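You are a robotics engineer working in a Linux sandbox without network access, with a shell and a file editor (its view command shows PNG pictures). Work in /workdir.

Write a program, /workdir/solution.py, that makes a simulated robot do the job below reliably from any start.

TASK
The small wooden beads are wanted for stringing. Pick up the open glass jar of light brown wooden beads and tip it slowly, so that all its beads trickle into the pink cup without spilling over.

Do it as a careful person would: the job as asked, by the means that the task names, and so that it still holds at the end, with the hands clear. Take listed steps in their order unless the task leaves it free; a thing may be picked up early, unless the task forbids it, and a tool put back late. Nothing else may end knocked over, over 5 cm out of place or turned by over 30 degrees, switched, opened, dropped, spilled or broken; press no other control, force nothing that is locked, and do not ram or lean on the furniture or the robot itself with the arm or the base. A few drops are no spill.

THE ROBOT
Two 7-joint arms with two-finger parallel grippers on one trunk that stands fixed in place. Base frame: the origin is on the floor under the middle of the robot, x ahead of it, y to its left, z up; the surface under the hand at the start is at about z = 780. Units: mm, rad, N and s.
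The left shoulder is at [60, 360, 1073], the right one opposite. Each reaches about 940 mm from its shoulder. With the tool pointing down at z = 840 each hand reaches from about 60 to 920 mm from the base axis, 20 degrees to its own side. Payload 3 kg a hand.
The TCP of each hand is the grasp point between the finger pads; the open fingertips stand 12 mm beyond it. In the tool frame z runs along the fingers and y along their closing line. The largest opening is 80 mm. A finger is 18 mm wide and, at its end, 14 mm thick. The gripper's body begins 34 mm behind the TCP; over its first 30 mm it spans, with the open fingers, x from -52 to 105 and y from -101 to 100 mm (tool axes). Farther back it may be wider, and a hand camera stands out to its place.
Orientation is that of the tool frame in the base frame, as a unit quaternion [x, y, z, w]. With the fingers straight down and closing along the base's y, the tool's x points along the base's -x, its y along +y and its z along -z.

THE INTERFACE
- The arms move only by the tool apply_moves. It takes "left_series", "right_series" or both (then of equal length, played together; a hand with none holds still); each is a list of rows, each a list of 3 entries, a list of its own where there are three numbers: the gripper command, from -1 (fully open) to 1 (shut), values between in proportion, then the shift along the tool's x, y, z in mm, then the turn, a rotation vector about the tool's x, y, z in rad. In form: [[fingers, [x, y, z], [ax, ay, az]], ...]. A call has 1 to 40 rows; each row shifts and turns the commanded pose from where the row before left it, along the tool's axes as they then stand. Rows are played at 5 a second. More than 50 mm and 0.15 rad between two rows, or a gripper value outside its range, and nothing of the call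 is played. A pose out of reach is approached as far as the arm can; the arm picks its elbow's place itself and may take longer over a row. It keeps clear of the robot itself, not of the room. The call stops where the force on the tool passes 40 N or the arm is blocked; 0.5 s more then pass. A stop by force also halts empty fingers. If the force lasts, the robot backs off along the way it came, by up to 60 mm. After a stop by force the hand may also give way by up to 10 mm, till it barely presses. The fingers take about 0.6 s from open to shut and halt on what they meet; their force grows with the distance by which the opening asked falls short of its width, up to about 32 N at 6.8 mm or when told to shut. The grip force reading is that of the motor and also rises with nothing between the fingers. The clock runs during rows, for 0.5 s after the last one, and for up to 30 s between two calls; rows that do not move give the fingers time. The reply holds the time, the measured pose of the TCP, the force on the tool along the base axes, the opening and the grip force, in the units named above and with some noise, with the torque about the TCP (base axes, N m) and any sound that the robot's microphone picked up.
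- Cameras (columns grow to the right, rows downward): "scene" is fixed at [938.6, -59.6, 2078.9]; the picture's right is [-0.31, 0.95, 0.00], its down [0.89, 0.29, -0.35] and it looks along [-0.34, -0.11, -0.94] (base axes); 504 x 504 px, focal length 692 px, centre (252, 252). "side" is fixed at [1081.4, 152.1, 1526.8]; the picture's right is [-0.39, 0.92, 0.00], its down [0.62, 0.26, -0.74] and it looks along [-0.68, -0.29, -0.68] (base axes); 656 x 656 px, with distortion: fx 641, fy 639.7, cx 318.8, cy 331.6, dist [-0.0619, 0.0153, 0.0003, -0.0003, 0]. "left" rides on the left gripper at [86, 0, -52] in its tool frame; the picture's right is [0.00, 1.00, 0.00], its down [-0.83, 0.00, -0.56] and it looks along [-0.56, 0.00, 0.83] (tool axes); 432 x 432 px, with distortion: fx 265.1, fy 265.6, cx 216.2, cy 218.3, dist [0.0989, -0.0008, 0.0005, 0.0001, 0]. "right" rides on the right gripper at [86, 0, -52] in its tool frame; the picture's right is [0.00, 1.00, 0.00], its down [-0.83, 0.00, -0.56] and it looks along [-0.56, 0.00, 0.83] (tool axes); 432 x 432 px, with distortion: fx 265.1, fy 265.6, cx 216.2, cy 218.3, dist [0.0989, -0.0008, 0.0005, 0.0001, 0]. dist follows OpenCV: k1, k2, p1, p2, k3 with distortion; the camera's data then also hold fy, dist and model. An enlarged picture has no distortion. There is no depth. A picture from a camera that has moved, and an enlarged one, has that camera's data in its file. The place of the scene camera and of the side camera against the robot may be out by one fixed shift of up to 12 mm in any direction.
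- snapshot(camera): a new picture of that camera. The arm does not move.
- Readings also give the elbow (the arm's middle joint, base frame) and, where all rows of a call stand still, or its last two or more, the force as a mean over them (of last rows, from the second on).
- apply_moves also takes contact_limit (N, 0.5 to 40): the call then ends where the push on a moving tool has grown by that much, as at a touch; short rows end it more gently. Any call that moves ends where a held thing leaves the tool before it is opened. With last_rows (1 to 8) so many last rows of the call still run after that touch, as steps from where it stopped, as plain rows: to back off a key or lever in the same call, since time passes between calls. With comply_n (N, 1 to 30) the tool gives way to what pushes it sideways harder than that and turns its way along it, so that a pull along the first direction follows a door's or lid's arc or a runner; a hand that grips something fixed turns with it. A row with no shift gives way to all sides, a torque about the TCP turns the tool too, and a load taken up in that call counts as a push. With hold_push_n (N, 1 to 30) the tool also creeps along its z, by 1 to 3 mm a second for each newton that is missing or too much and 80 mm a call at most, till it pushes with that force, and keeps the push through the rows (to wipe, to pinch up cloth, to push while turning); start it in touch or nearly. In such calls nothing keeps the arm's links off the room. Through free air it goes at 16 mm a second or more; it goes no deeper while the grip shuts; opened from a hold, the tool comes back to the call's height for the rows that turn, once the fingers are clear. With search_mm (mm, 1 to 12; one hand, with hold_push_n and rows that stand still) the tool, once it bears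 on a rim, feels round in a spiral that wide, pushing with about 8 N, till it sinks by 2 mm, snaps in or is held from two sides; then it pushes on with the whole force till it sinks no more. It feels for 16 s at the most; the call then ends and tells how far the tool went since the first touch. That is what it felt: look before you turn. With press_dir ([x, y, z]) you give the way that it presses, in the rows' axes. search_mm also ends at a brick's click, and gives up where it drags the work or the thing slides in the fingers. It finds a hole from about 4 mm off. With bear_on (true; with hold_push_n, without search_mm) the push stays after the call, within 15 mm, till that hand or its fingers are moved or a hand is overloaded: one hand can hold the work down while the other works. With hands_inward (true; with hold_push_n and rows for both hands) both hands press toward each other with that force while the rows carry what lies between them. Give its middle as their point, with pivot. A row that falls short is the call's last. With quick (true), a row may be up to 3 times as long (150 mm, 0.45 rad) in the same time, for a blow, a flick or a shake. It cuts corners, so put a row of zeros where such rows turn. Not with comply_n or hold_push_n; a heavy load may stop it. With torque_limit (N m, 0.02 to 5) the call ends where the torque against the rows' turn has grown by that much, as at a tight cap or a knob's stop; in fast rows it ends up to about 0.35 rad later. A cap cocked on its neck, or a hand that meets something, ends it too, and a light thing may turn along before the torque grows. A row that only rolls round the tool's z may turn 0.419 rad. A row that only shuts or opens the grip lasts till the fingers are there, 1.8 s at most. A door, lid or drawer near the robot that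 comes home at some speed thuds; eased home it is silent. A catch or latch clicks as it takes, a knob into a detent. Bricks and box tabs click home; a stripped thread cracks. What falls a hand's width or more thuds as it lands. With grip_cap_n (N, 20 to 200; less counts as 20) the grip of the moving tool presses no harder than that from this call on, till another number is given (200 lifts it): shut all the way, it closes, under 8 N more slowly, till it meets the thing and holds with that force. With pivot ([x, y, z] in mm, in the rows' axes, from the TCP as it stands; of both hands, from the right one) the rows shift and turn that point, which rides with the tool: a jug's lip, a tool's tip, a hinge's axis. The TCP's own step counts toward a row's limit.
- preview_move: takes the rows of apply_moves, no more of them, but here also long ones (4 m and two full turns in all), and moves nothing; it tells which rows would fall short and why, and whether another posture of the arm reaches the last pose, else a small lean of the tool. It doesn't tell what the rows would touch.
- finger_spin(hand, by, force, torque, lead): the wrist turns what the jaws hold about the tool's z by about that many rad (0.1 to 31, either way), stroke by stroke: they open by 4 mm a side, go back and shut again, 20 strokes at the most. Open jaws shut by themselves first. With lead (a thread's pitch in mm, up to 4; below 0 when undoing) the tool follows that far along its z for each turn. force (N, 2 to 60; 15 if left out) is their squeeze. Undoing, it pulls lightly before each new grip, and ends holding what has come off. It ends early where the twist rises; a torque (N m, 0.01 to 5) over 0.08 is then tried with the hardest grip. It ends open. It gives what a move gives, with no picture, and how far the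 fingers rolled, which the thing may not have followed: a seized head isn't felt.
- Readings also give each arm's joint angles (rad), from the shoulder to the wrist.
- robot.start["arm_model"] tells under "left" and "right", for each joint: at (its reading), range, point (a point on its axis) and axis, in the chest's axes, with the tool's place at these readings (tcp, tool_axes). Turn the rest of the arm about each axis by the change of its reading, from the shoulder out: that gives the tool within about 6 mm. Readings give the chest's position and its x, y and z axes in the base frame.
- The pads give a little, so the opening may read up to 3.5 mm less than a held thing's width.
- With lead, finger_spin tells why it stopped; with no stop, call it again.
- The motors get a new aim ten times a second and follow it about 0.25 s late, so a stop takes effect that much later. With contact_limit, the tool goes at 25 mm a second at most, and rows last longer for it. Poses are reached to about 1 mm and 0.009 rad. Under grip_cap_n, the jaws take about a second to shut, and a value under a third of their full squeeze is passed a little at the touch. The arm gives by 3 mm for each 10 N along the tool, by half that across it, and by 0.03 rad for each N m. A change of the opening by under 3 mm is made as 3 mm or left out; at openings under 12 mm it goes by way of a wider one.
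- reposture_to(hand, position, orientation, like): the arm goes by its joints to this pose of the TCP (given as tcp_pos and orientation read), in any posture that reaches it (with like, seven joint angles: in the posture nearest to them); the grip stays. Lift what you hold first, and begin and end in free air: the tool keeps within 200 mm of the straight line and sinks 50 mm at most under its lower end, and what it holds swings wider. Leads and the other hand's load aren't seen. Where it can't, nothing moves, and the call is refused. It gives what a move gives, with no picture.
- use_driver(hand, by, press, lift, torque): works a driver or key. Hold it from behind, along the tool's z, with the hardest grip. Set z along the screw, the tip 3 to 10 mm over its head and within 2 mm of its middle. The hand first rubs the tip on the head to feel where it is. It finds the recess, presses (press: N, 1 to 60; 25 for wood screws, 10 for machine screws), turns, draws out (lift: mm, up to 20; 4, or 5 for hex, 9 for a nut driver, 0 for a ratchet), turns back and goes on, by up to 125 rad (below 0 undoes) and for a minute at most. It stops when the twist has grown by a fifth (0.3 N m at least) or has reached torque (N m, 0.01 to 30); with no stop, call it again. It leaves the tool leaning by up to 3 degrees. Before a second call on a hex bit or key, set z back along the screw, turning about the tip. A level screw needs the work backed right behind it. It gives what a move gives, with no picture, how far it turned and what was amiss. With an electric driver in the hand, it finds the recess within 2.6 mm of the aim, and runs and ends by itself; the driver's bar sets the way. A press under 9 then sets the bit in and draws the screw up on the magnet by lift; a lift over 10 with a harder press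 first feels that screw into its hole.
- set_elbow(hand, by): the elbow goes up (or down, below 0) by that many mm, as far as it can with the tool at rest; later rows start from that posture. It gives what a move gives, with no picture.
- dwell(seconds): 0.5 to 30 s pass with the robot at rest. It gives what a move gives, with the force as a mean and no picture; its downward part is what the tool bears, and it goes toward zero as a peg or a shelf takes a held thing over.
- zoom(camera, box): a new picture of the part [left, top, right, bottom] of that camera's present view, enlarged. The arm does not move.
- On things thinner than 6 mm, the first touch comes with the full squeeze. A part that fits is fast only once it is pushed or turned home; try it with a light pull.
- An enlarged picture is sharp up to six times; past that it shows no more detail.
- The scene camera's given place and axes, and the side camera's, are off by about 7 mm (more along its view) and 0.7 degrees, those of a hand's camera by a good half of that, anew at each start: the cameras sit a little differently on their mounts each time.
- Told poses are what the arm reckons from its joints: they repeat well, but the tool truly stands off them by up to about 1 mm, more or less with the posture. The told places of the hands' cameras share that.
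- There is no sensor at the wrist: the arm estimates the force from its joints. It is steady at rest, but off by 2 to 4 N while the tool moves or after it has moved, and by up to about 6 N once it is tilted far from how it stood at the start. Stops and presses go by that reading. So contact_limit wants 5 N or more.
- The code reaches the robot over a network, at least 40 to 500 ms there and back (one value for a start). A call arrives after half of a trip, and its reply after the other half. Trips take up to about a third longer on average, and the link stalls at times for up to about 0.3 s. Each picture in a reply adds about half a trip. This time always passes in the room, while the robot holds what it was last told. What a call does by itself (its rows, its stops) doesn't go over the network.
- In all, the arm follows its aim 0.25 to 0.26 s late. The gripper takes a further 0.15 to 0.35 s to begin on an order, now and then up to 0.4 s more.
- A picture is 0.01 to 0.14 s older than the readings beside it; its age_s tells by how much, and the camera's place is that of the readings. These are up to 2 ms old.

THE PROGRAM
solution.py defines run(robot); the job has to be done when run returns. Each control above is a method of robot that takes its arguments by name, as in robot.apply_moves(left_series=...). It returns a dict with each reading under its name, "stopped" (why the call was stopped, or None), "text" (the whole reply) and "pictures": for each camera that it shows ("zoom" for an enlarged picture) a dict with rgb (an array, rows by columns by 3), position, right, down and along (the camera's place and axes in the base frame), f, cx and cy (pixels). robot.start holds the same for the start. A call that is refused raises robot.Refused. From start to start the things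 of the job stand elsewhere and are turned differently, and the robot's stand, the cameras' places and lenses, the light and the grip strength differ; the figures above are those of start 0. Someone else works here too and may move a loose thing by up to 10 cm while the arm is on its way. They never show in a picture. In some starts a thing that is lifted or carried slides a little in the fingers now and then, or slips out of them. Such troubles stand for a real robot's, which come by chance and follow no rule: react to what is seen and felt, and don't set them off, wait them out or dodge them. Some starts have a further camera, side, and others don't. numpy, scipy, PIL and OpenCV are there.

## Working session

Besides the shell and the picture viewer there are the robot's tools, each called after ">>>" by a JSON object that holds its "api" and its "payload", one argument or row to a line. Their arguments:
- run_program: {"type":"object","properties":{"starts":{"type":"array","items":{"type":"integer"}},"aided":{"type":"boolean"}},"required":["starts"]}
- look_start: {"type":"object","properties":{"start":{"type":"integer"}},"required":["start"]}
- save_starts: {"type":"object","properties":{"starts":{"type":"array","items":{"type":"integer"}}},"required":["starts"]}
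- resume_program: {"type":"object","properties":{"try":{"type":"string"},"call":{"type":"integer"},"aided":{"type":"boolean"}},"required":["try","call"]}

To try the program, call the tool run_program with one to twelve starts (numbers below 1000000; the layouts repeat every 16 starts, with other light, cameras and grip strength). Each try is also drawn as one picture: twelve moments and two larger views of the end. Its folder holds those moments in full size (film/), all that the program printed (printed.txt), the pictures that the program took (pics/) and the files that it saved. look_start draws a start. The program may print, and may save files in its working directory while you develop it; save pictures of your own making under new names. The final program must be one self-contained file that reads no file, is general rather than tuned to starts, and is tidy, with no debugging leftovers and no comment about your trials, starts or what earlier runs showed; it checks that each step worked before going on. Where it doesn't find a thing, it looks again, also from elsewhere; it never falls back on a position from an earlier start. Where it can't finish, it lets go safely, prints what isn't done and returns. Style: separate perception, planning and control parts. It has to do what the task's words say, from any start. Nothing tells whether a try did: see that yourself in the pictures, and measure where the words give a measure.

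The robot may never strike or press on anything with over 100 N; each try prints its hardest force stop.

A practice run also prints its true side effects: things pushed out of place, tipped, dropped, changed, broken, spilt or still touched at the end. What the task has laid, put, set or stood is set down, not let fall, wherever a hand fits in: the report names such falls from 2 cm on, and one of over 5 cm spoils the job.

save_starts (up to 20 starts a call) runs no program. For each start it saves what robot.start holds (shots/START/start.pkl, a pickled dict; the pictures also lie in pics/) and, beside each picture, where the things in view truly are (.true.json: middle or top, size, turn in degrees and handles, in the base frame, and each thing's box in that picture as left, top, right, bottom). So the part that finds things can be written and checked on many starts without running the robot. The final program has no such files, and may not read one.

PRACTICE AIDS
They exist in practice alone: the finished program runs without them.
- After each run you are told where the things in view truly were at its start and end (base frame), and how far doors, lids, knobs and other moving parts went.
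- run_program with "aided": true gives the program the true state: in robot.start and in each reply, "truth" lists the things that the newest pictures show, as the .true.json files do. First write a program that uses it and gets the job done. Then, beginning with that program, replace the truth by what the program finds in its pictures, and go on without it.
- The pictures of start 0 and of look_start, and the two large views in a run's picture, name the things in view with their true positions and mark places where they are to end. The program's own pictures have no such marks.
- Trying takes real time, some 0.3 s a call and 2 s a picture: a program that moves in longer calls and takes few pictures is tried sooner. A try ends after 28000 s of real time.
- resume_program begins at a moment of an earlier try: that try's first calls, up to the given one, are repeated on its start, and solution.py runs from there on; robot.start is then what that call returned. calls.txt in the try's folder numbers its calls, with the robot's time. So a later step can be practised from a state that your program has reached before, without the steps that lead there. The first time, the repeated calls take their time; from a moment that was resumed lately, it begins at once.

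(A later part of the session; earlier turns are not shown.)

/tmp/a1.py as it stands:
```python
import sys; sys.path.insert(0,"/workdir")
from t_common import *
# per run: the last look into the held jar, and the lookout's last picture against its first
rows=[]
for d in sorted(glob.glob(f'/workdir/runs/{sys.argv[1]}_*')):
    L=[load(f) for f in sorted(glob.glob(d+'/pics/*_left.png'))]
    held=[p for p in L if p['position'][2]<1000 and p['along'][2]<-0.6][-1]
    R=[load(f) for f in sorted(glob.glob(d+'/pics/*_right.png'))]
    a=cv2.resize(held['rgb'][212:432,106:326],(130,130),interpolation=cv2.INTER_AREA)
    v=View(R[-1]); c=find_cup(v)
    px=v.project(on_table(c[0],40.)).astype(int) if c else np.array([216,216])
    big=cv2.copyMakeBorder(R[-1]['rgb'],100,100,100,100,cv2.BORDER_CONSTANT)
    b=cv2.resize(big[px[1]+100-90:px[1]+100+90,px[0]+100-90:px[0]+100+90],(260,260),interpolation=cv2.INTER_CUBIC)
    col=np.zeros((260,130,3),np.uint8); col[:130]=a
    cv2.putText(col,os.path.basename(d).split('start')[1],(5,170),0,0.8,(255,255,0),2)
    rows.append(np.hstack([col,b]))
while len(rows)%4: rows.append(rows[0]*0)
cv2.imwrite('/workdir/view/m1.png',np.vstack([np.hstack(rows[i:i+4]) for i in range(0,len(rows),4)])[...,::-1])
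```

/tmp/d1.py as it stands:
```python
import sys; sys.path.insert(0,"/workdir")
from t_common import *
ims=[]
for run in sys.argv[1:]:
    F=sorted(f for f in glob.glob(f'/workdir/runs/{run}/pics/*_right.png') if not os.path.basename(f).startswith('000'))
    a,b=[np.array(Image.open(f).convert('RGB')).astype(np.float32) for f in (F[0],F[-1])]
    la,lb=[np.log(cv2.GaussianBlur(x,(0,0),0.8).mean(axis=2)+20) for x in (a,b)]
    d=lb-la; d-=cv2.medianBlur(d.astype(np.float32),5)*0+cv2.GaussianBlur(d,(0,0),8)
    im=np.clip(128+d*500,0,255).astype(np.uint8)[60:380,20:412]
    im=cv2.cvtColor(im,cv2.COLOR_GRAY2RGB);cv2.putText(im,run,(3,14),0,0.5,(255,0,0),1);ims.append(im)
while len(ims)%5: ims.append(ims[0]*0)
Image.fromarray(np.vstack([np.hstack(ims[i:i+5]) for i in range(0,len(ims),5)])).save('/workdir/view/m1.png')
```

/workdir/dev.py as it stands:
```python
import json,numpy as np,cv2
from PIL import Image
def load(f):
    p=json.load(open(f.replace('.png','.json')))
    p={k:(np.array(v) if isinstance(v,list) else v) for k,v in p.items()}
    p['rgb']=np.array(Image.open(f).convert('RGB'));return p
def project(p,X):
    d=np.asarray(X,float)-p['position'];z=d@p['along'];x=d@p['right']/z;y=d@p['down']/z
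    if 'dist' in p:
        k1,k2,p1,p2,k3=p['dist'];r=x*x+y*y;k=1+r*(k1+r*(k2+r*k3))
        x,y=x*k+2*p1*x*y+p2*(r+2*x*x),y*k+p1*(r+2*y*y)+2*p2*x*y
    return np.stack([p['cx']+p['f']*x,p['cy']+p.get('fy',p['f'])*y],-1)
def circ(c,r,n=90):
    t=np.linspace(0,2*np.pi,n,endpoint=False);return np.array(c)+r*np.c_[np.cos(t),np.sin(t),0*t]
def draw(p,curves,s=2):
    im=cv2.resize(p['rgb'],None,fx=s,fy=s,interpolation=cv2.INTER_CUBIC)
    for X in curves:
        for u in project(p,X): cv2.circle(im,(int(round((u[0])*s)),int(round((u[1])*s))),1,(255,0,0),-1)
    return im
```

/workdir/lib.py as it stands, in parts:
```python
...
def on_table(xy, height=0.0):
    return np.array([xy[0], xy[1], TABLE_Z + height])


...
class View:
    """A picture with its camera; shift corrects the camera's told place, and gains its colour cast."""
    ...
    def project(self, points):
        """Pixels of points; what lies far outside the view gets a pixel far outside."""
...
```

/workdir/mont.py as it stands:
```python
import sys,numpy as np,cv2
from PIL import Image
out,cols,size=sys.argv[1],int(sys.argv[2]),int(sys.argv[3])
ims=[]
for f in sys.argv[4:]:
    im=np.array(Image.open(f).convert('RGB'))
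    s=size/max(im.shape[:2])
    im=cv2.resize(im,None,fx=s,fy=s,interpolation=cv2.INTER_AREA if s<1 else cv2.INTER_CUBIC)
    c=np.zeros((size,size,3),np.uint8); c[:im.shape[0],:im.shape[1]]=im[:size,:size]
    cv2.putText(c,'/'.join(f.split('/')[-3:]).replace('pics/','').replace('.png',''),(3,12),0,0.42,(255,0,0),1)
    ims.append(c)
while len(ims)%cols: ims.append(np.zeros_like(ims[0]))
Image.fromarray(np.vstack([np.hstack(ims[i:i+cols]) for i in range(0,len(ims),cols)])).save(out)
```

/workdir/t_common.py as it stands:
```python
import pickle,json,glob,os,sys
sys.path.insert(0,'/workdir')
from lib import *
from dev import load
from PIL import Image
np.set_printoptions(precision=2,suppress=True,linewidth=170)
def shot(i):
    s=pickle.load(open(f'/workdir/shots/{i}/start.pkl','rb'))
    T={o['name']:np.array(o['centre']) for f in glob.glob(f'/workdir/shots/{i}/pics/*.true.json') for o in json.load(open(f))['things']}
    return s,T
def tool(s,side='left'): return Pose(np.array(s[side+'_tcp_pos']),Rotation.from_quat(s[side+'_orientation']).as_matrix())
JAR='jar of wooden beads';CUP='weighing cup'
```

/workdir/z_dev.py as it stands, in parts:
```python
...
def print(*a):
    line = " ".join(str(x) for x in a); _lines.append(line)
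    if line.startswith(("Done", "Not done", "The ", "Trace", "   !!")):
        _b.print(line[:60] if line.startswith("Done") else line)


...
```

View /workdir/view/m1.png

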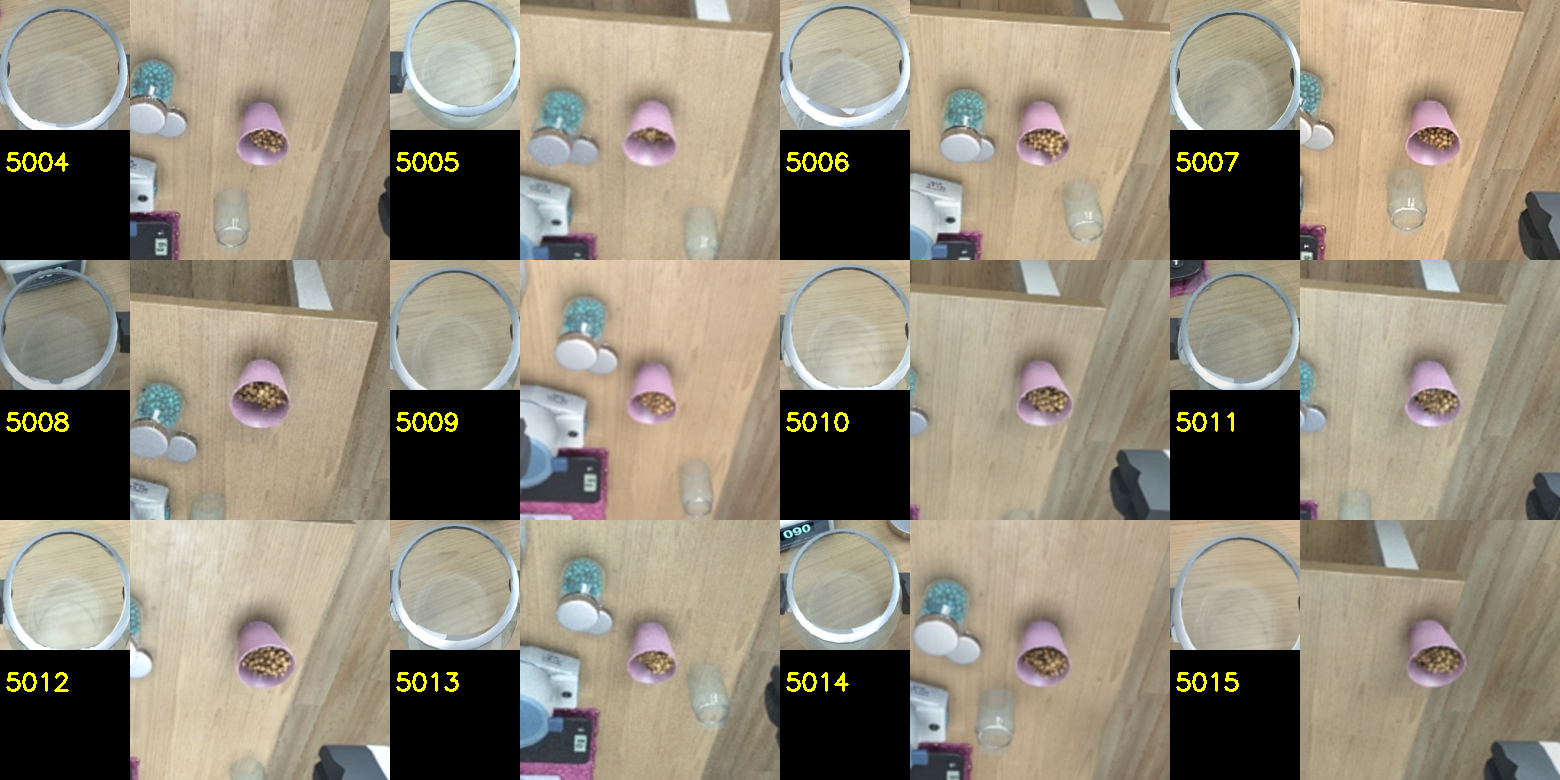

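```bash
cd /workdir && awk '{printf "%s:%s:%s ", $1,$2,substr($4,1,5)} END{print ""}' runs/028_start5012/calls.txt; python3 - <<'E'
import json,glob,os
for f in sorted(glob.glob('/workdir/shots/*/*.true.json'))[:0]: print(f)
seen=set()
for s in (5,21,37,101,117,133,149):
    for f in glob.glob(f'/workdir/shots/{s}/**/*scene*.true.json',recursive=True):
        d=json.load(open(f)); d=d if isinstance(d,list) else d.get('things',d)
        print(s,[ {k:o[k] for k in o if k in('centre','turn','turned','yaw','turn_deg','yaw_deg')} for o in d if 'cup' in o['name']])
E
python3 /tmp/d1.py 028_start5012 028_start5013 028_start5014 028_start5015 028_start5008
```

```text
1:4.0:apply 2:4.5:snaps 3:5.8:snaps 4:6.5:snaps 5:7.2:snaps 6:7.9:snaps 7:8.7:zoom 8:13.2:repos 9:13.6:snaps 10:15.2:snaps 11:17.8:apply 12:18.2:snaps 13:19.9:snaps 14:22.0:apply 15:22.5:snaps 16:23.6:snaps 17:25.5:apply 18:26.0:snaps 19:27.1:snaps 20:30.8:apply 21:31.3:snaps 22:34.0:apply 23:34.5:snaps 24:37.5:apply 25:39.0:dwell 26:39.4:snaps 27:44.9:previ 28:46.3:dwell 29:46.8:snaps 30:49.1:apply 31:50.6:dwell 32:51.0:snaps 33:53.2:apply 34:54.7:dwell 35:55.1:snaps 36:57.7:apply 37:59.2:dwell 38:59.6:snaps 39:62.0:apply 40:63.4:dwell 41:63.9:snaps 42:65.4:snaps 43:70.0:apply 44:71.4:dwell 45:71.9:snaps 46:76.7:apply 47:78.2:dwell 48:78.7:snaps 49:82.8:apply 50:84.2:dwell 51:84.7:snaps 52:90.1:apply 53:91.6:dwell 54:92.1:snaps 55:97.8:apply 56:99.3:dwell 57:99.7:snaps 58:105.5:apply 59:107.0:dwell 60:107.5:snaps 61:108.9:snaps 62:113.4:apply 63:114.8:dwell 64:115.3:snaps 65:116.8:snaps 66:121.3:apply 67:122.8:dwell 68:123.2:snaps 69:124.9:snaps 70:129.4:apply 71:130.9:dwell 72:131.4:snaps 73:132.9:snaps 74:137.0:apply 75:138.4:dwell 76:140.9:dwell 77:143.6:apply 78:145.1:dwell 79:145.6:snaps 80:147.1:previ 81:150.8:apply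 82:152.3:dwell 83:154.8:dwell 84:158.5:apply 85:160.0:dwell 86:160.5:snaps 87:162.4:previ 88:167.1:apply 89:168.6:dwell 90:171.0:dwell 91:175.8:apply 92:177.4:dwell 93:177.9:snaps 94:186.0:apply 95:191.8:apply 96:193.2:dwell 97:193.7:snaps 98:197.3:dwell 99:197.7:snaps 100:200.1:apply 101:201.6:dwell 102:202.0:snaps 103:204.4:apply 104:205.8:dwell 105:206.3:snaps 106:208.6:apply 107:210.1:dwell 108:210.6:snaps 109:212.9:apply 110:214.4:dwell 111:214.8:snaps 112:218.2:apply 113:219.6:dwell 114:220.1:snaps 115:225.5:apply 116:226.9:dwell 117:228.9:apply 118:229.3:previ 119:232.9:apply 120:233.3:snaps 121:235.0:snaps 
5 [{'centre': [623.0, -67.0, 818.0], 'yaw': -48.0}]
21 [{'centre': [623.0, -67.0, 818.0], 'yaw': -48.0}]
101 [{'centre': [623.0, -67.0, 818.0], 'yaw': -48.0}]
117 [{'centre': [623.0, -67.0, 818.0], 'yaw': -48.0}]
133 [{'centre': [623.0, -67.0, 818.0], 'yaw': -48.0}]
149 [{'centre': [623.0, -67.0, 818.0], 'yaw': -48.0}]
```

View /workdir/view/m1.png

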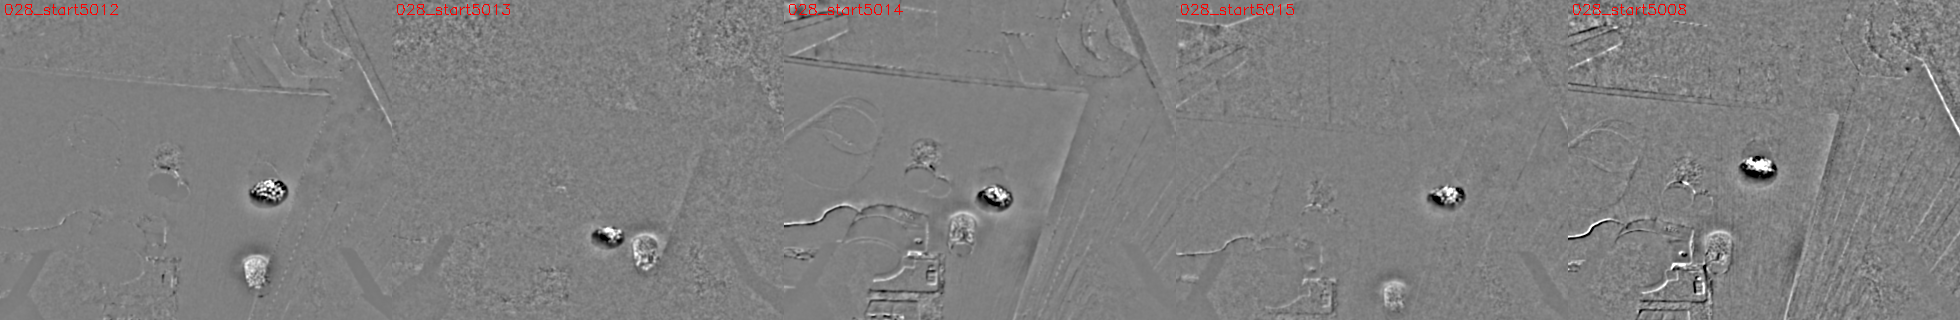

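>>> {"api": "run_program", "payload": {
  "starts": [6008,6009,6010,6011,6016,6017,6018,6019,6020,6021,6022,6023]
}}

```text
start 6008: the program ran to its end; ended at 172 s after 101 calls; force stops 0; side effects: none; picture: runs/029_start6008/film.png
truly, at the start (base frame, mm): jar of wooden beads middle [703.0, 0.0, 829.0], turned -46.0 degrees; weighing cup middle [484.0, -142.0, 818.0], turned -145.0 degrees; lid middle [658.0, -283.0, 874.0], turned -135.0 degrees; jar of turquoise glass beads middle [658.0, -283.0, 829.0], turned -135.0 degrees; water jug middle [718.0, -435.0, 852.0], turned -45.0 degrees; lid middle [707.0, -198.0, 787.0], turned -135.0 degrees
truly, at the end (base frame, mm): jar of wooden beads middle [703.0, -1.0, 829.0], turned -46.0 degrees; weighing cup middle [484.0, -142.0, 818.0], turned -145.0 degrees; start key of the ultrasonic cleaner middle [844.0, -122.0, 831.0], slid to -0.0 (shut 0.0, open 2.0); bead scale tare button middle [929.0, 4.0, 803.0], slid to -0.0 (shut 0.0, open 2.0)
truly, parts that move: bead scale tare button slides from 0 (shut) to 2 (open) mm: -0 at the start, -0 to -0 on the way, -0 at the end; start key of the ultrasonic cleaner slides from 0 (shut) to 2 (open) mm: -0 at the start, -0 to -0 on the way, -0 at the end; lid of the ultrasonic cleaner turns from 0 (shut) to 102 (open) degrees: -0 at the start, -0 to -0 on the way, -0 at the end
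Done: the beads are in the pink cup and the empty jar stands on the table.

start 6009: the program ran to its end; ended at 212 s after 131 calls; force stops 0; side effects: none; picture: runs/029_start6009/film.png
truly, at the start (base frame, mm): jar of wooden beads middle [662.0, 71.0, 829.0], turned -54.0 degrees; weighing cup middle [519.0, -146.0, 818.0], turned 48.0 degrees; lid middle [658.0, -212.0, 874.0], turned -135.0 degrees; jar of turquoise glass beads middle [658.0, -212.0, 829.0], turned -135.0 degrees
truly, at the end (base frame, mm): jar of wooden beads middle [664.0, 66.0, 829.0], turned -80.0 degrees; weighing cup middle [519.0, -146.0, 818.0], turned 48.0 degrees; start key of the ultrasonic cleaner middle [844.0, -51.0, 831.0], slid to -0.0 (shut 0.0, open 2.0)
truly, parts that move: start key of the ultrasonic cleaner slides from 0 (shut) to 2 (open) mm: -0 at the start, -0 to -0 on the way, -0 at the end; bead scale tare button slides from 0 (shut) to 2 (open) mm: -0 at the start, -0 to -0 on the way, -0 at the end; lid of the ultrasonic cleaner turns from 0 (shut) to 102 (open) degrees: -0 at the start, -0 to -0 on the way, -0 at the end
The jar slipped out of the fingers; looking for it.
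Done: the beads are in the pink cup and the empty jar stands on the table.

start 6010: the program ran to its end; ended at 344 s after 198 calls; force stops 0; side effects: none; picture: runs/029_start6010/film.png
truly, at the start (base frame, mm): jar of wooden beads middle [639.0, 14.0, 829.0], turned -81.0 degrees; weighing cup middle [429.0, -290.0, 818.0], turned -44.0 degrees; lid middle [622.0, -318.0, 874.0], turned -135.0 degrees; jar of turquoise glass beads middle [622.0, -318.0, 829.0], turned -135.0 degrees; water jug middle [682.0, -470.0, 852.0], turned -45.0 degrees
truly, at the end (base frame, mm): jar of wooden beads middle [639.0, 10.0, 829.0], turned -117.0 degrees; weighing cup middle [429.0, -290.0, 818.0], turned -44.0 degrees; lid middle [622.0, -318.0, 874.0], turned -135.0 degrees
truly, parts that move: bead scale tare button slides from 0 (shut) to 2 (open) mm: -0 at the start, -0 to -0 on the way, -0 at the end; start key of the ultrasonic cleaner slides from 0 (shut) to 2 (open) mm: -0 at the start, -0 to -0 on the way, -0 at the end; lid of the ultrasonic cleaner turns from 0 (shut) to 102 (open) degrees: -0 at the start, -0 to -0 on the way, -0 at the end
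The jar slipped out of the fingers; looking for it.
The jar slipped out of the fingers; looking for it.
The jar slipped out of the fingers; looking for it.
Done: the beads are in the pink cup and the empty jar stands on the table.

start 6011: the program ran to its end; ended at 197 s after 95 calls; force stops 0; side effects: none; picture: runs/029_start6011/film.png
truly, at the start (base frame, mm): jar of wooden beads middle [688.0, 53.0, 829.0], turned 36.0 degrees; weighing cup middle [542.0, 1.0, 818.0], turned -29.0 degrees; lid middle [622.0, -247.0, 874.0], turned -135.0 degrees; jar of turquoise glass beads middle [622.0, -247.0, 829.0], turned -135.0 degrees; water jug middle [682.0, -399.0, 852.0], turned -45.0 degrees; lid middle [672.0, -163.0, 787.0], turned -135.0 degrees; lid of the ultrasonic cleaner middle [876.0, -155.0, 890.0], turned to -0.0 degrees (shut 0.0, open 102.0)
truly, at the end (base frame, mm): jar of wooden beads middle [689.0, 53.0, 829.0], turned 28.0 degrees; weighing cup middle [542.0, 1.0, 818.0], turned -29.0 degrees; bead scale tare button middle [894.0, 40.0, 803.0], slid to -0.0 (shut 0.0, open 2.0); start key of the ultrasonic cleaner middle [808.0, -87.0, 831.0], slid to -0.0 (shut 0.0, open 2.0)
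truly, parts that move: lid of the ultrasonic cleaner turns from 0 (shut) to 102 (open) degrees: -0 at the start, -0 to -0 on the way, -0 at the end; bead scale tare button slides from 0 (shut) to 2 (open) mm: -0 at the start, -0 to -0 on the way, -0 at the end; start key of the ultrasonic cleaner slides from 0 (shut) to 2 (open) mm: -0 at the start, -0 to -0 on the way, -0 at the end
Done: the beads are in the pink cup and the empty jar stands on the table.

start 6016: the program ran to its end; ended at 204 s after 106 calls; force stops 0; side effects: none; picture: runs/029_start6016/film.png
truly, at the start (base frame, mm): jar of wooden beads middle [818.0, -88.0, 829.0], turned -148.0 degrees; weighing cup middle [541.0, -251.0, 818.0], turned -90.0 degrees; lid middle [693.0, -318.0, 874.0], turned -135.0 degrees; jar of turquoise glass beads middle [693.0, -318.0, 829.0], turned -135.0 degrees; water jug middle [753.0, -470.0, 852.0], turned -45.0 degrees; lid middle [742.0, -233.0, 787.0], turned -135.0 degrees
truly, at the end (base frame, mm): jar of wooden beads middle [818.0, -89.0, 829.0], turned -133.0 degrees; weighing cup middle [541.0, -251.0, 818.0], turned -90.0 degrees; start key of the ultrasonic cleaner middle [879.0, -158.0, 831.0], slid to -0.0 (shut 0.0, open 2.0); bead scale tare button middle [964.0, -31.0, 803.0], slid to -0.0 (shut 0.0, open 2.0); lid middle [742.0, -233.0, 787.0], turned -135.0 degrees; lid middle [693.0, -318.0, 874.0], turned -135.0 degrees; lid of the ultrasonic cleaner middle [947.0, -225.0, 890.0], turned to -0.0 degrees (shut 0.0, open 102.0); ultrasonic cleaner middle [938.0, -216.0, 833.0], turned -135.0 degrees; jar of turquoise glass beads middle [693.0, -318.0, 829.0], turned -135.0 degrees
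truly, parts that move: bead scale tare button slides from 0 (shut) to 2 (open) mm: -0 at the start, -0 to -0 on the way, -0 at the end; start key of the ultrasonic cleaner slides from 0 (shut) to 2 (open) mm: -0 at the start, -0 to -0 on the way, -0 at the end; lid of the ultrasonic cleaner turns from 0 (shut) to 102 (open) degrees: -0 at the start, -0 to -0 on the way, -0 at the end
Done: the beads are in the pink cup and the empty jar stands on the table.

start 6017: the program ran to its end; ended at 178 s after 101 calls; force stops 0; side effects: none; picture: runs/029_start6017/film.png
truly, at the start (base frame, mm): jar of wooden beads middle [782.0, 178.0, 829.0], turned 86.0 degrees; weighing cup middle [666.0, -105.0, 818.0], turned -46.0 degrees; lid middle [658.0, -283.0, 874.0], turned -135.0 degrees; jar of turquoise glass beads middle [658.0, -283.0, 829.0], turned -135.0 degrees; lid middle [707.0, -198.0, 787.0], turned -135.0 degrees; water jug middle [718.0, -435.0, 852.0], turned -45.0 degrees
truly, at the end (base frame, mm): jar of wooden beads middle [782.0, 177.0, 829.0], turned 86.0 degrees; weighing cup middle [666.0, -105.0, 818.0], turned -46.0 degrees
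truly, parts that move: bead scale tare button slides from 0 (shut) to 2 (open) mm: -0 at the start, -0 to -0 on the way, -0 at the end; start key of the ultrasonic cleaner slides from 0 (shut) to 2 (open) mm: -0 at the start, -0 to -0 on the way, -0 at the end; lid of the ultrasonic cleaner turns from 0 (shut) to 102 (open) degrees: -0 at the start, -0 to -0 on the way, -0 at the end
Done: the beads are in the pink cup and the empty jar stands on the table.

start 6018: the program ran to its end; ended at 180 s after 107 calls; force stops 0; side effects: none; picture: runs/029_start6018/film.png
truly, at the start (base frame, mm): jar of wooden beads middle [776.0, 214.0, 829.0], turned -46.0 degrees; weighing cup middle [506.0, -101.0, 818.0], turned 49.0 degrees; lid middle [693.0, -247.0, 874.0], turned -135.0 degrees; jar of turquoise glass beads middle [693.0, -247.0, 829.0], turned -135.0 degrees
truly, at the end (base frame, mm): jar of wooden beads middle [776.0, 214.0, 829.0], turned -42.0 degrees; weighing cup middle [506.0, -101.0, 818.0], turned 49.0 degrees
truly, parts that move: bead scale tare button slides from 0 (shut) to 2 (open) mm: -0 at the start, -0 to -0 on the way, -0 at the end; start key of the ultrasonic cleaner slides from 0 (shut) to 2 (open) mm: -0 at the start, -0 to -0 on the way, -0 at the end; lid of the ultrasonic cleaner turns from 0 (shut) to 102 (open) degrees: -0 at the start, -0 to -0 on the way, -0 at the end
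Done: the beads are in the pink cup and the empty jar stands on the table.

start 6019: the program ran to its end; ended at 192 s after 107 calls; force stops 0; side effects: none; picture: runs/029_start6019/film.png
truly, at the start (base frame, mm): jar of wooden beads middle [846.0, 88.0, 829.0], turned 37.0 degrees; weighing cup middle [522.0, -105.0, 818.0], turned -60.0 degrees; lid middle [693.0, -247.0, 874.0], turned -135.0 degrees; jar of turquoise glass beads middle [693.0, -247.0, 829.0], turned -135.0 degrees; water jug middle [753.0, -399.0, 852.0], turned -45.0 degrees; lid middle [742.0, -162.0, 787.0], turned -135.0 degrees; lid of the ultrasonic cleaner middle [947.0, -155.0, 890.0], turned to -0.0 degrees (shut 0.0, open 102.0); start key of the ultrasonic cleaner middle [879.0, -87.0, 831.0], slid to -0.0 (shut 0.0, open 2.0)
truly, at the end (base frame, mm): jar of wooden beads middle [846.0, 88.0, 829.0], turned 37.0 degrees; weighing cup middle [522.0, -105.0, 818.0], turned -60.0 degrees; bead scale tare button middle [964.0, 40.0, 803.0], slid to -0.0 (shut 0.0, open 2.0); start key of the ultrasonic cleaner middle [879.0, -87.0, 831.0], slid to -0.0 (shut 0.0, open 2.0)
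truly, parts that move: lid of the ultrasonic cleaner turns from 0 (shut) to 102 (open) degrees: -0 at the start, -0 to -0 on the way, -0 at the end; start key of the ultrasonic cleaner slides from 0 (shut) to 2 (open) mm: -0 at the start, -0 to -0 on the way, -0 at the end; bead scale tare button slides from 0 (shut) to 2 (open) mm: -0 at the start, -0 to -0 on the way, -0 at the end
Done: the beads are in the pink cup and the empty jar stands on the table.

start 6020: the program ran to its end; ended at 173 s after 107 calls; force stops 0; side effects: none; picture: runs/029_start6020/film.png
truly, at the start (base frame, mm): jar of wooden beads middle [658.0, 174.0, 829.0], turned 162.0 degrees; weighing cup middle [453.0, -106.0, 818.0], turned 1.0 degrees; lid middle [587.0, -283.0, 874.0], turned -135.0 degrees; jar of turquoise glass beads middle [587.0, -283.0, 829.0], turned -135.0 degrees; lid middle [636.0, -198.0, 787.0], turned -135.0 degrees; water jug middle [647.0, -435.0, 852.0], turned -45.0 degrees; lid of the ultrasonic cleaner middle [841.0, -190.0, 890.0], turned to -0.0 degrees (shut 0.0, open 102.0); start key of the ultrasonic cleaner middle [773.0, -122.0, 831.0], slid to -0.0 (shut 0.0, open 2.0)
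truly, at the end (base frame, mm): jar of wooden beads middle [659.0, 173.0, 829.0], turned 162.0 degrees; weighing cup middle [453.0, -106.0, 818.0], turned 1.0 degrees; lid middle [587.0, -283.0, 874.0], turned -135.0 degrees
truly, parts that move: lid of the ultrasonic cleaner turns from 0 (shut) to 102 (open) degrees: -0 at the start, -0 to -0 on the way, -0 at the end; start key of the ultrasonic cleaner slides from 0 (shut) to 2 (open) mm: -0 at the start, -0 to -0 on the way, -0 at the end; bead scale tare button slides from 0 (shut) to 2 (open) mm: -0 at the start, -0 to -0 on the way, -0 at the end
Done: the beads are in the pink cup and the empty jar stands on the table.

start 6021: the program ran to its end; ended at 175 s after 95 calls; force stops 0; side effects: none; picture: runs/029_start6021/film.png
truly, at the start (base frame, mm): jar of wooden beads middle [608.0, 91.0, 829.0], turned 151.0 degrees; weighing cup middle [623.0, -67.0, 818.0], turned -48.0 degrees; lid middle [622.0, -247.0, 874.0], turned -135.0 degrees; jar of turquoise glass beads middle [622.0, -247.0, 829.0], turned -135.0 degrees; lid of the ultrasonic cleaner middle [876.0, -155.0, 890.0], turned to -0.0 degrees (shut 0.0, open 102.0); water jug middle [682.0, -400.0, 852.0], turned -45.0 degrees; lid middle [672.0, -163.0, 787.0], turned -135.0 degrees; start key of the ultrasonic cleaner middle [808.0, -87.0, 831.0], slid to -0.0 (shut 0.0, open 2.0); ultrasonic cleaner middle [867.0, -146.0, 833.0], turned -135.0 degrees
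truly, at the end (base frame, mm): jar of wooden beads middle [610.0, 90.0, 829.0], turned 150.0 degrees; weighing cup middle [623.0, -67.0, 818.0], turned -49.0 degrees
truly, parts that move: lid of the ultrasonic cleaner turns from 0 (shut) to 102 (open) degrees: -0 at the start, -0 to -0 on the way, -0 at the end; start key of the ultrasonic cleaner slides from 0 (shut) to 2 (open) mm: -0 at the start, -0 to -0 on the way, -0 at the end; bead scale tare button slides from 0 (shut) to 2 (open) mm: -0 at the start, -0 to -0 on the way, -0 at the end
Done: the beads are in the pink cup and the empty jar stands on the table.

start 6022: the program ran to its end; ended at 181 s after 96 calls; force stops 0; side effects: none; picture: runs/029_start6022/film.png
truly, at the start (base frame, mm): jar of wooden beads middle [715.0, -94.0, 829.0], turned -175.0 degrees; weighing cup middle [556.0, -166.0, 818.0], turned -77.0 degrees; lid middle [622.0, -318.0, 874.0], turned -135.0 degrees; water jug middle [682.0, -470.0, 852.0], turned -45.0 degrees; jar of turquoise glass beads middle [622.0, -318.0, 829.0], turned -135.0 degrees
truly, at the end (base frame, mm): jar of wooden beads middle [713.0, -96.0, 829.0], turned -179.0 degrees; weighing cup middle [556.0, -166.0, 818.0], turned -77.0 degrees; start key of the ultrasonic cleaner middle [808.0, -158.0, 831.0], slid to -0.0 (shut 0.0, open 2.0); bead scale tare button middle [894.0, -31.0, 803.0], slid to -0.0 (shut 0.0, open 2.0); lid of the ultrasonic cleaner middle [876.0, -225.0, 890.0], turned to -0.0 degrees (shut 0.0, open 102.0); lid middle [672.0, -233.0, 787.0], turned -135.0 degrees; ultrasonic cleaner middle [867.0, -216.0, 833.0], turned -135.0 degrees; lid middle [622.0, -318.0, 874.0], turned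 -135.0 degrees; bead scale middle [993.0, -53.0, 793.0], turned -135.0 degrees
truly, parts that move: bead scale tare button slides from 0 (shut) to 2 (open) mm: -0 at the start, -0 to -0 on the way, -0 at the end; start key of the ultrasonic cleaner slides from 0 (shut) to 2 (open) mm: -0 at the start, -0 to -0 on the way, -0 at the end; lid of the ultrasonic cleaner turns from 0 (shut) to 102 (open) degrees: -0 at the start, -0 to -0 on the way, -0 at the end
Done: the beads are in the pink cup and the empty jar stands on the table.

start 6023: the program ran to its end; ended at 201 s after 113 calls; force stops 0; side effects: none; picture: runs/029_start6023/film.png
truly, at the start (base frame, mm): jar of wooden beads middle [817.0, 204.0, 829.0], turned 174.0 degrees; weighing cup middle [454.0, -95.0, 818.0], turned 133.0 degrees; lid middle [693.0, -247.0, 874.0], turned -135.0 degrees; jar of turquoise glass beads middle [693.0, -247.0, 829.0], turned -135.0 degrees; water jug middle [753.0, -399.0, 852.0], turned -45.0 degrees; lid middle [742.0, -162.0, 787.0], turned -135.0 degrees
truly, at the end (base frame, mm): jar of wooden beads middle [817.0, 203.0, 829.0], turned 174.0 degrees; weighing cup middle [454.0, -95.0, 818.0], turned 133.0 degrees
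truly, parts that move: bead scale tare button slides from 0 (shut) to 2 (open) mm: -0 at the start, -0 to -0 on the way, -0 at the end; start key of the ultrasonic cleaner slides from 0 (shut) to 2 (open) mm: -0 at the start, -0 to -0 on the way, -0 at the end; lid of the ultrasonic cleaner turns from 0 (shut) to 102 (open) degrees: -0 at the start, -0 to -0 on the way, -0 at the end
Done: the beads are in the pink cup and the empty jar stands on the table.
```

```bash
cd /workdir && python3 /tmp/d1.py 029_start6009 029_start6010 029_start6016 029_start6021 029_start6023 && cp view/m1.png view/m3.png && python3 /tmp/a1.py 029 && cmp solution.py view/final_v4.py && echo unchanged; grep -n "open(\|truth\|TODO" solution.py; awk 'length>120' solution.py | wc -l; python3 -m pyflakes solution.py 2>&1 | head
```

```text
unchanged
0
python3.13: No module named pyflakes
```

View /workdir/view/m1.png

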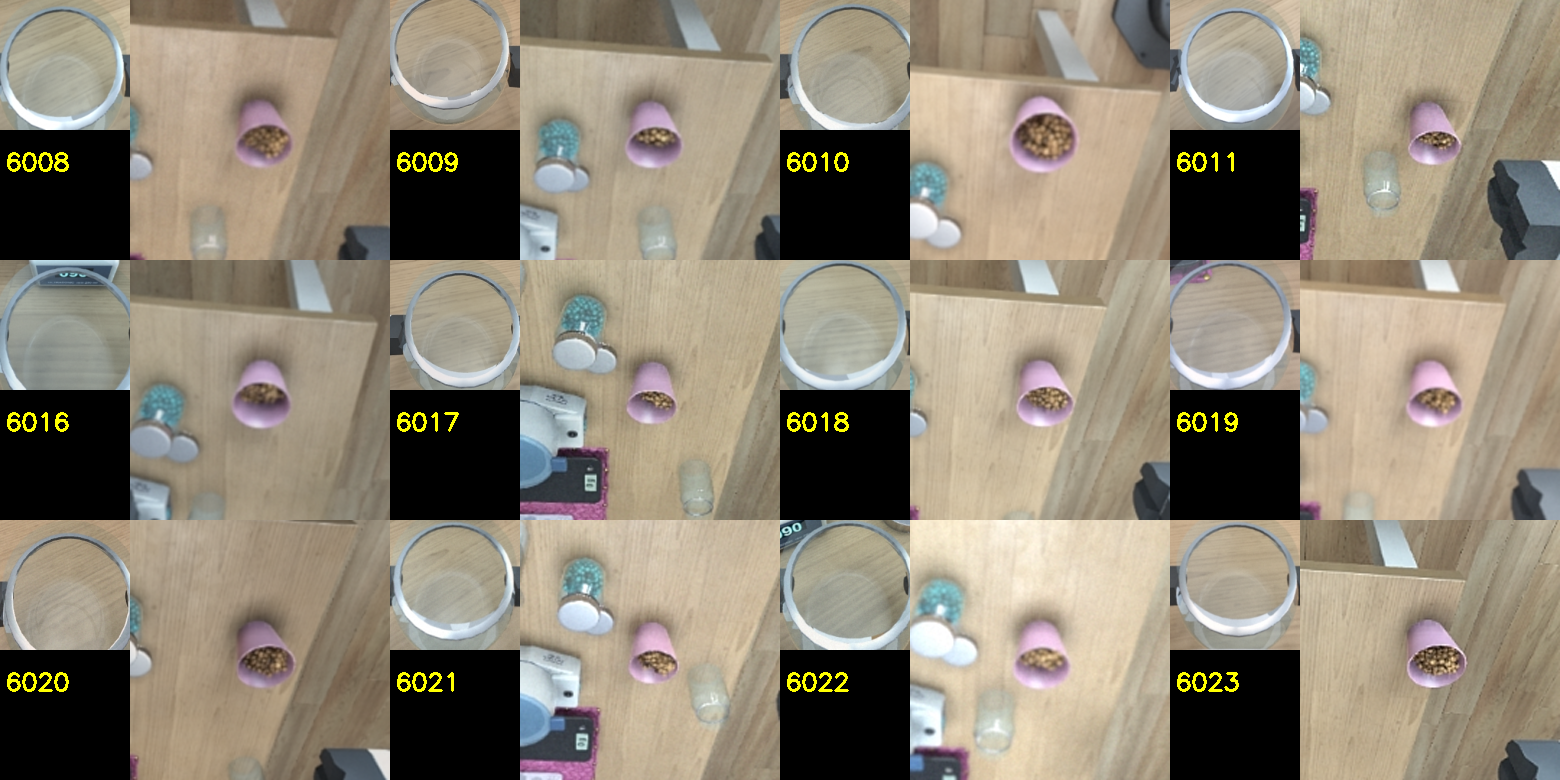

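View /workdir/view/m3.png

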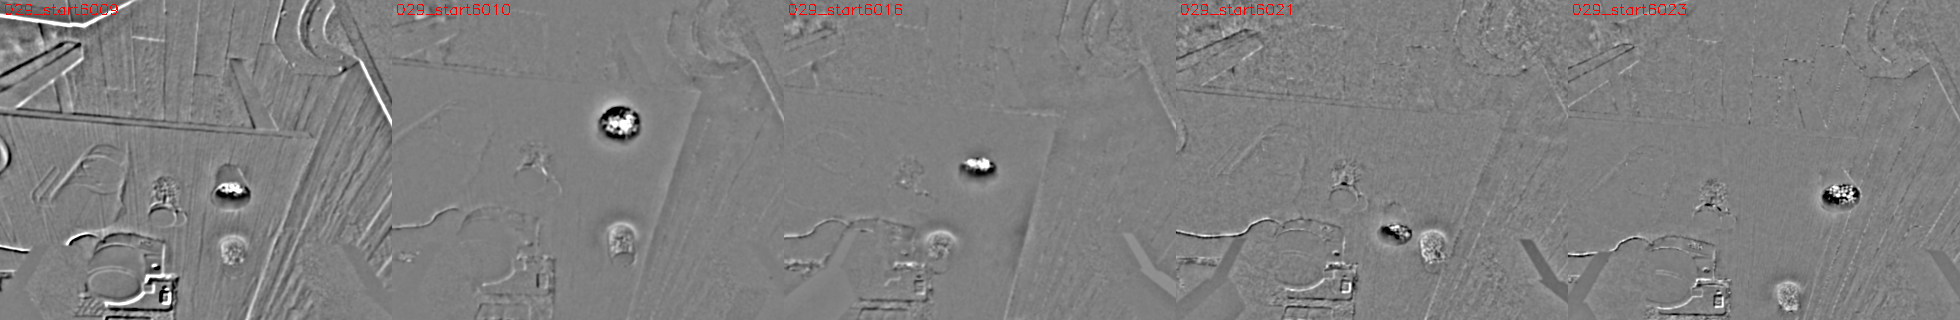

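View /workdir/runs/029_start6010/film.png

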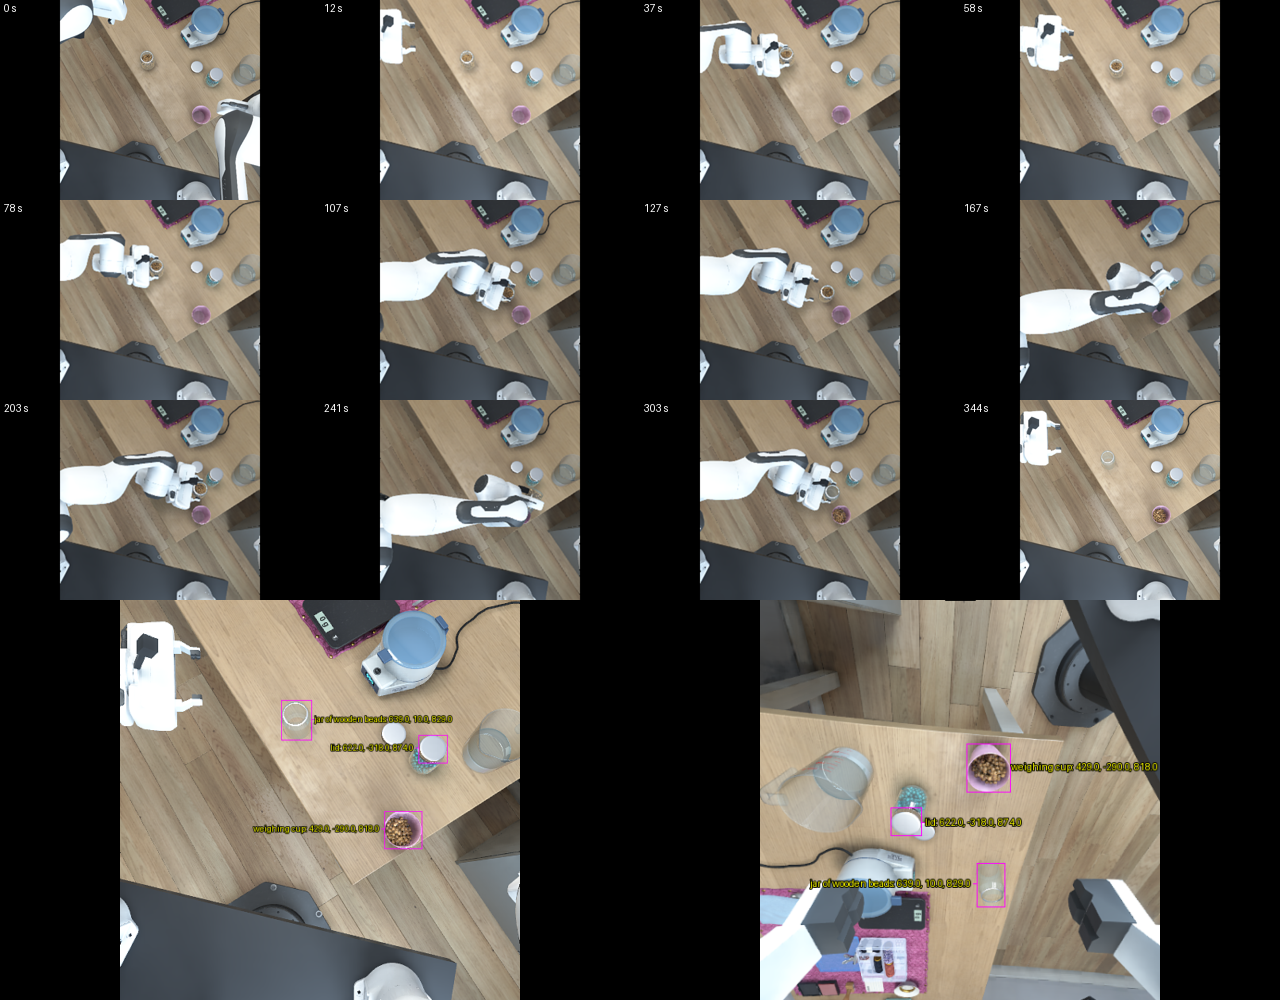

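```bash
cd /workdir && python3 mont.py view/m2.png 2 520 runs/027_start4021/film/$(ls runs/027_start4021/film | tail -1) runs/027_start4021/pics/$(ls runs/027_start4021/pics | grep left.png | tail -1); cmp solution.py runs/029_start6023/solution.py && echo "solution.py is the tested file"; grep -c slipped runs/02[789]_*/printed.txt | grep -v ":0"
```

```text
solution.py is the tested file
runs/028_start5014/printed.txt:1
runs/029_start6009/printed.txt:1
runs/029_start6010/printed.txt:3
```

View /workdir/view/m2.png

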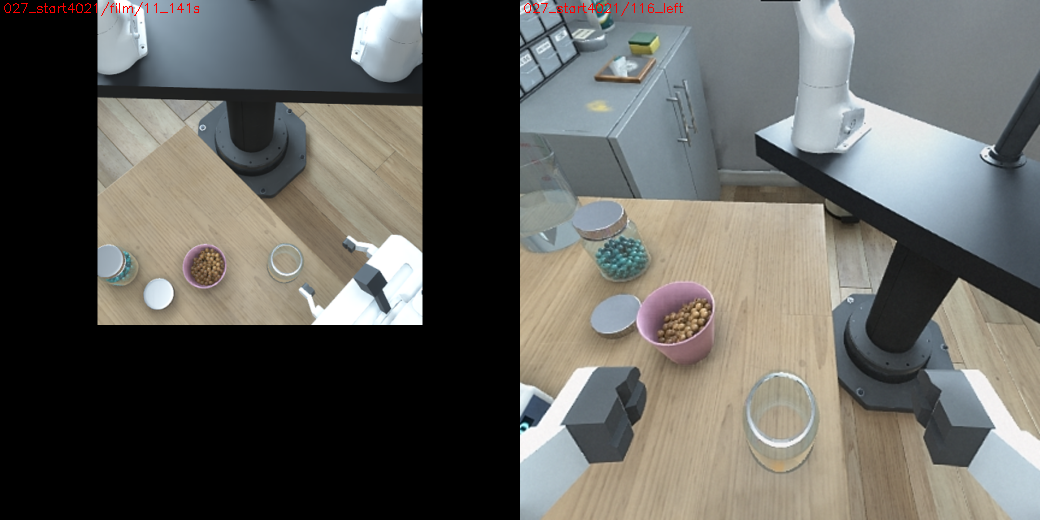

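```bash
cd /workdir && python3 - <<'E'
from t_common import *
d='runs/027_start4021'
fs=sorted(glob.glob(d+'/pics/*_left.png')); L=[load(f) for f in fs]
held=[p for p in L if p['position'][2]<1000 and p['along'][2]<-0.6]
up=lambda a: cv2.resize(a,(400,400),interpolation=cv2.INTER_CUBIC)
film=cv2.imread(sorted(glob.glob(d+'/film/*'))[-1])[...,::-1]; h=film.shape[0]; print(film.shape)
c=(np.array([188,262])*h/325).astype(int); r=int(32*h/325)
ims=[up(L[-1]['rgb'][300:400,168:268]),up(held[-2]['rgb'][192:432,96:336]),up(held[-1]['rgb'][192:432,96:336]),up(film[c[1]-r:c[1]+r,c[0]-r:c[0]+r])]
cv2.imwrite('view/m2.png',np.hstack(ims)[...,::-1])
E
```

```text
(400, 640, 3)
```

View /workdir/view/m2.png

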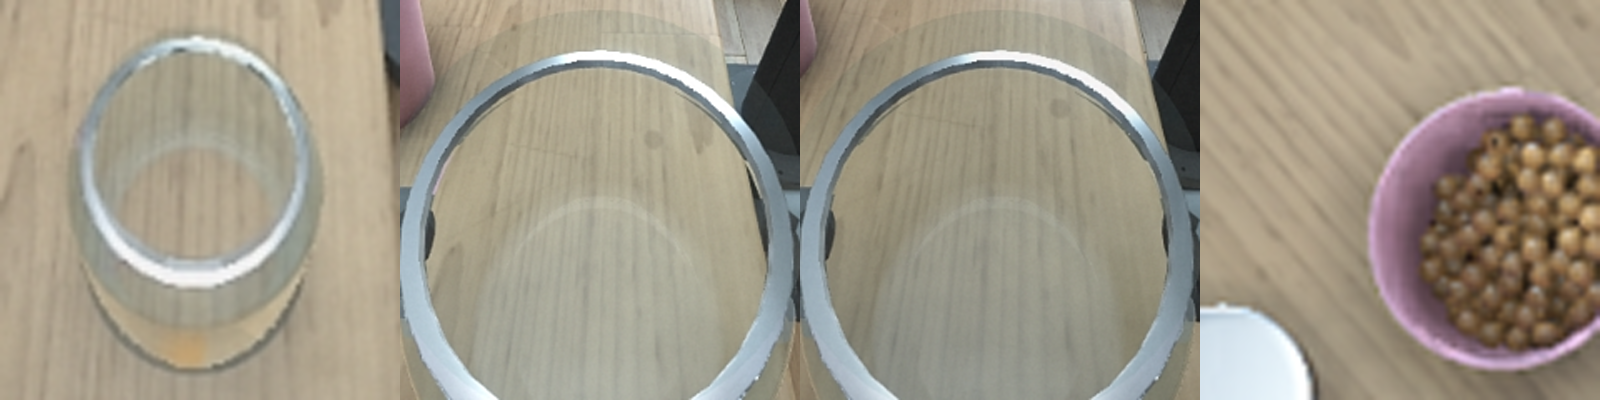

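```bash
cd /workdir && python3 - <<'E'
from t_common import *
d='runs/027_start4021'
fs=sorted(glob.glob(d+'/pics/*_left.png')); L=[load(f) for f in fs]
held=[p for p in L if p['position'][2]<1000 and p['along'][2]<-0.6]
up=lambda a: cv2.resize(a,(440,440),interpolation=cv2.INTER_CUBIC)
film=cv2.imread(sorted(glob.glob(d+'/film/*'))[-1])[...,::-1]
c=np.array([352,323]); r=40
R=load(sorted(glob.glob(d+'/pics/*_right.png'))[-1]); v=View(R); p=v.project(on_table((608,90),45.)).astype(int)
ims=[up(film[c[1]-r:c[1]+r,c[0]-r:c[0]+r]),up(held[-1]['rgb'][172:432,86:346]),up(R['rgb'][p[1]-35:p[1]+35,p[0]-35:p[0]+35])]
cv2.imwrite('view/m2.png',np.hstack(ims)[...,::-1])
E
```

```text
(no output)
```

View /workdir/view/m2.png

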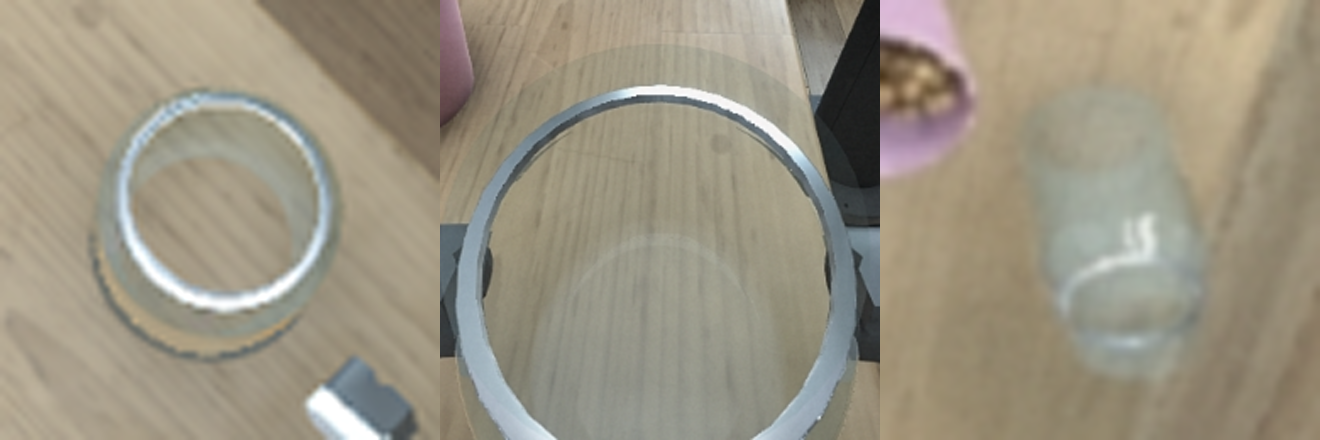

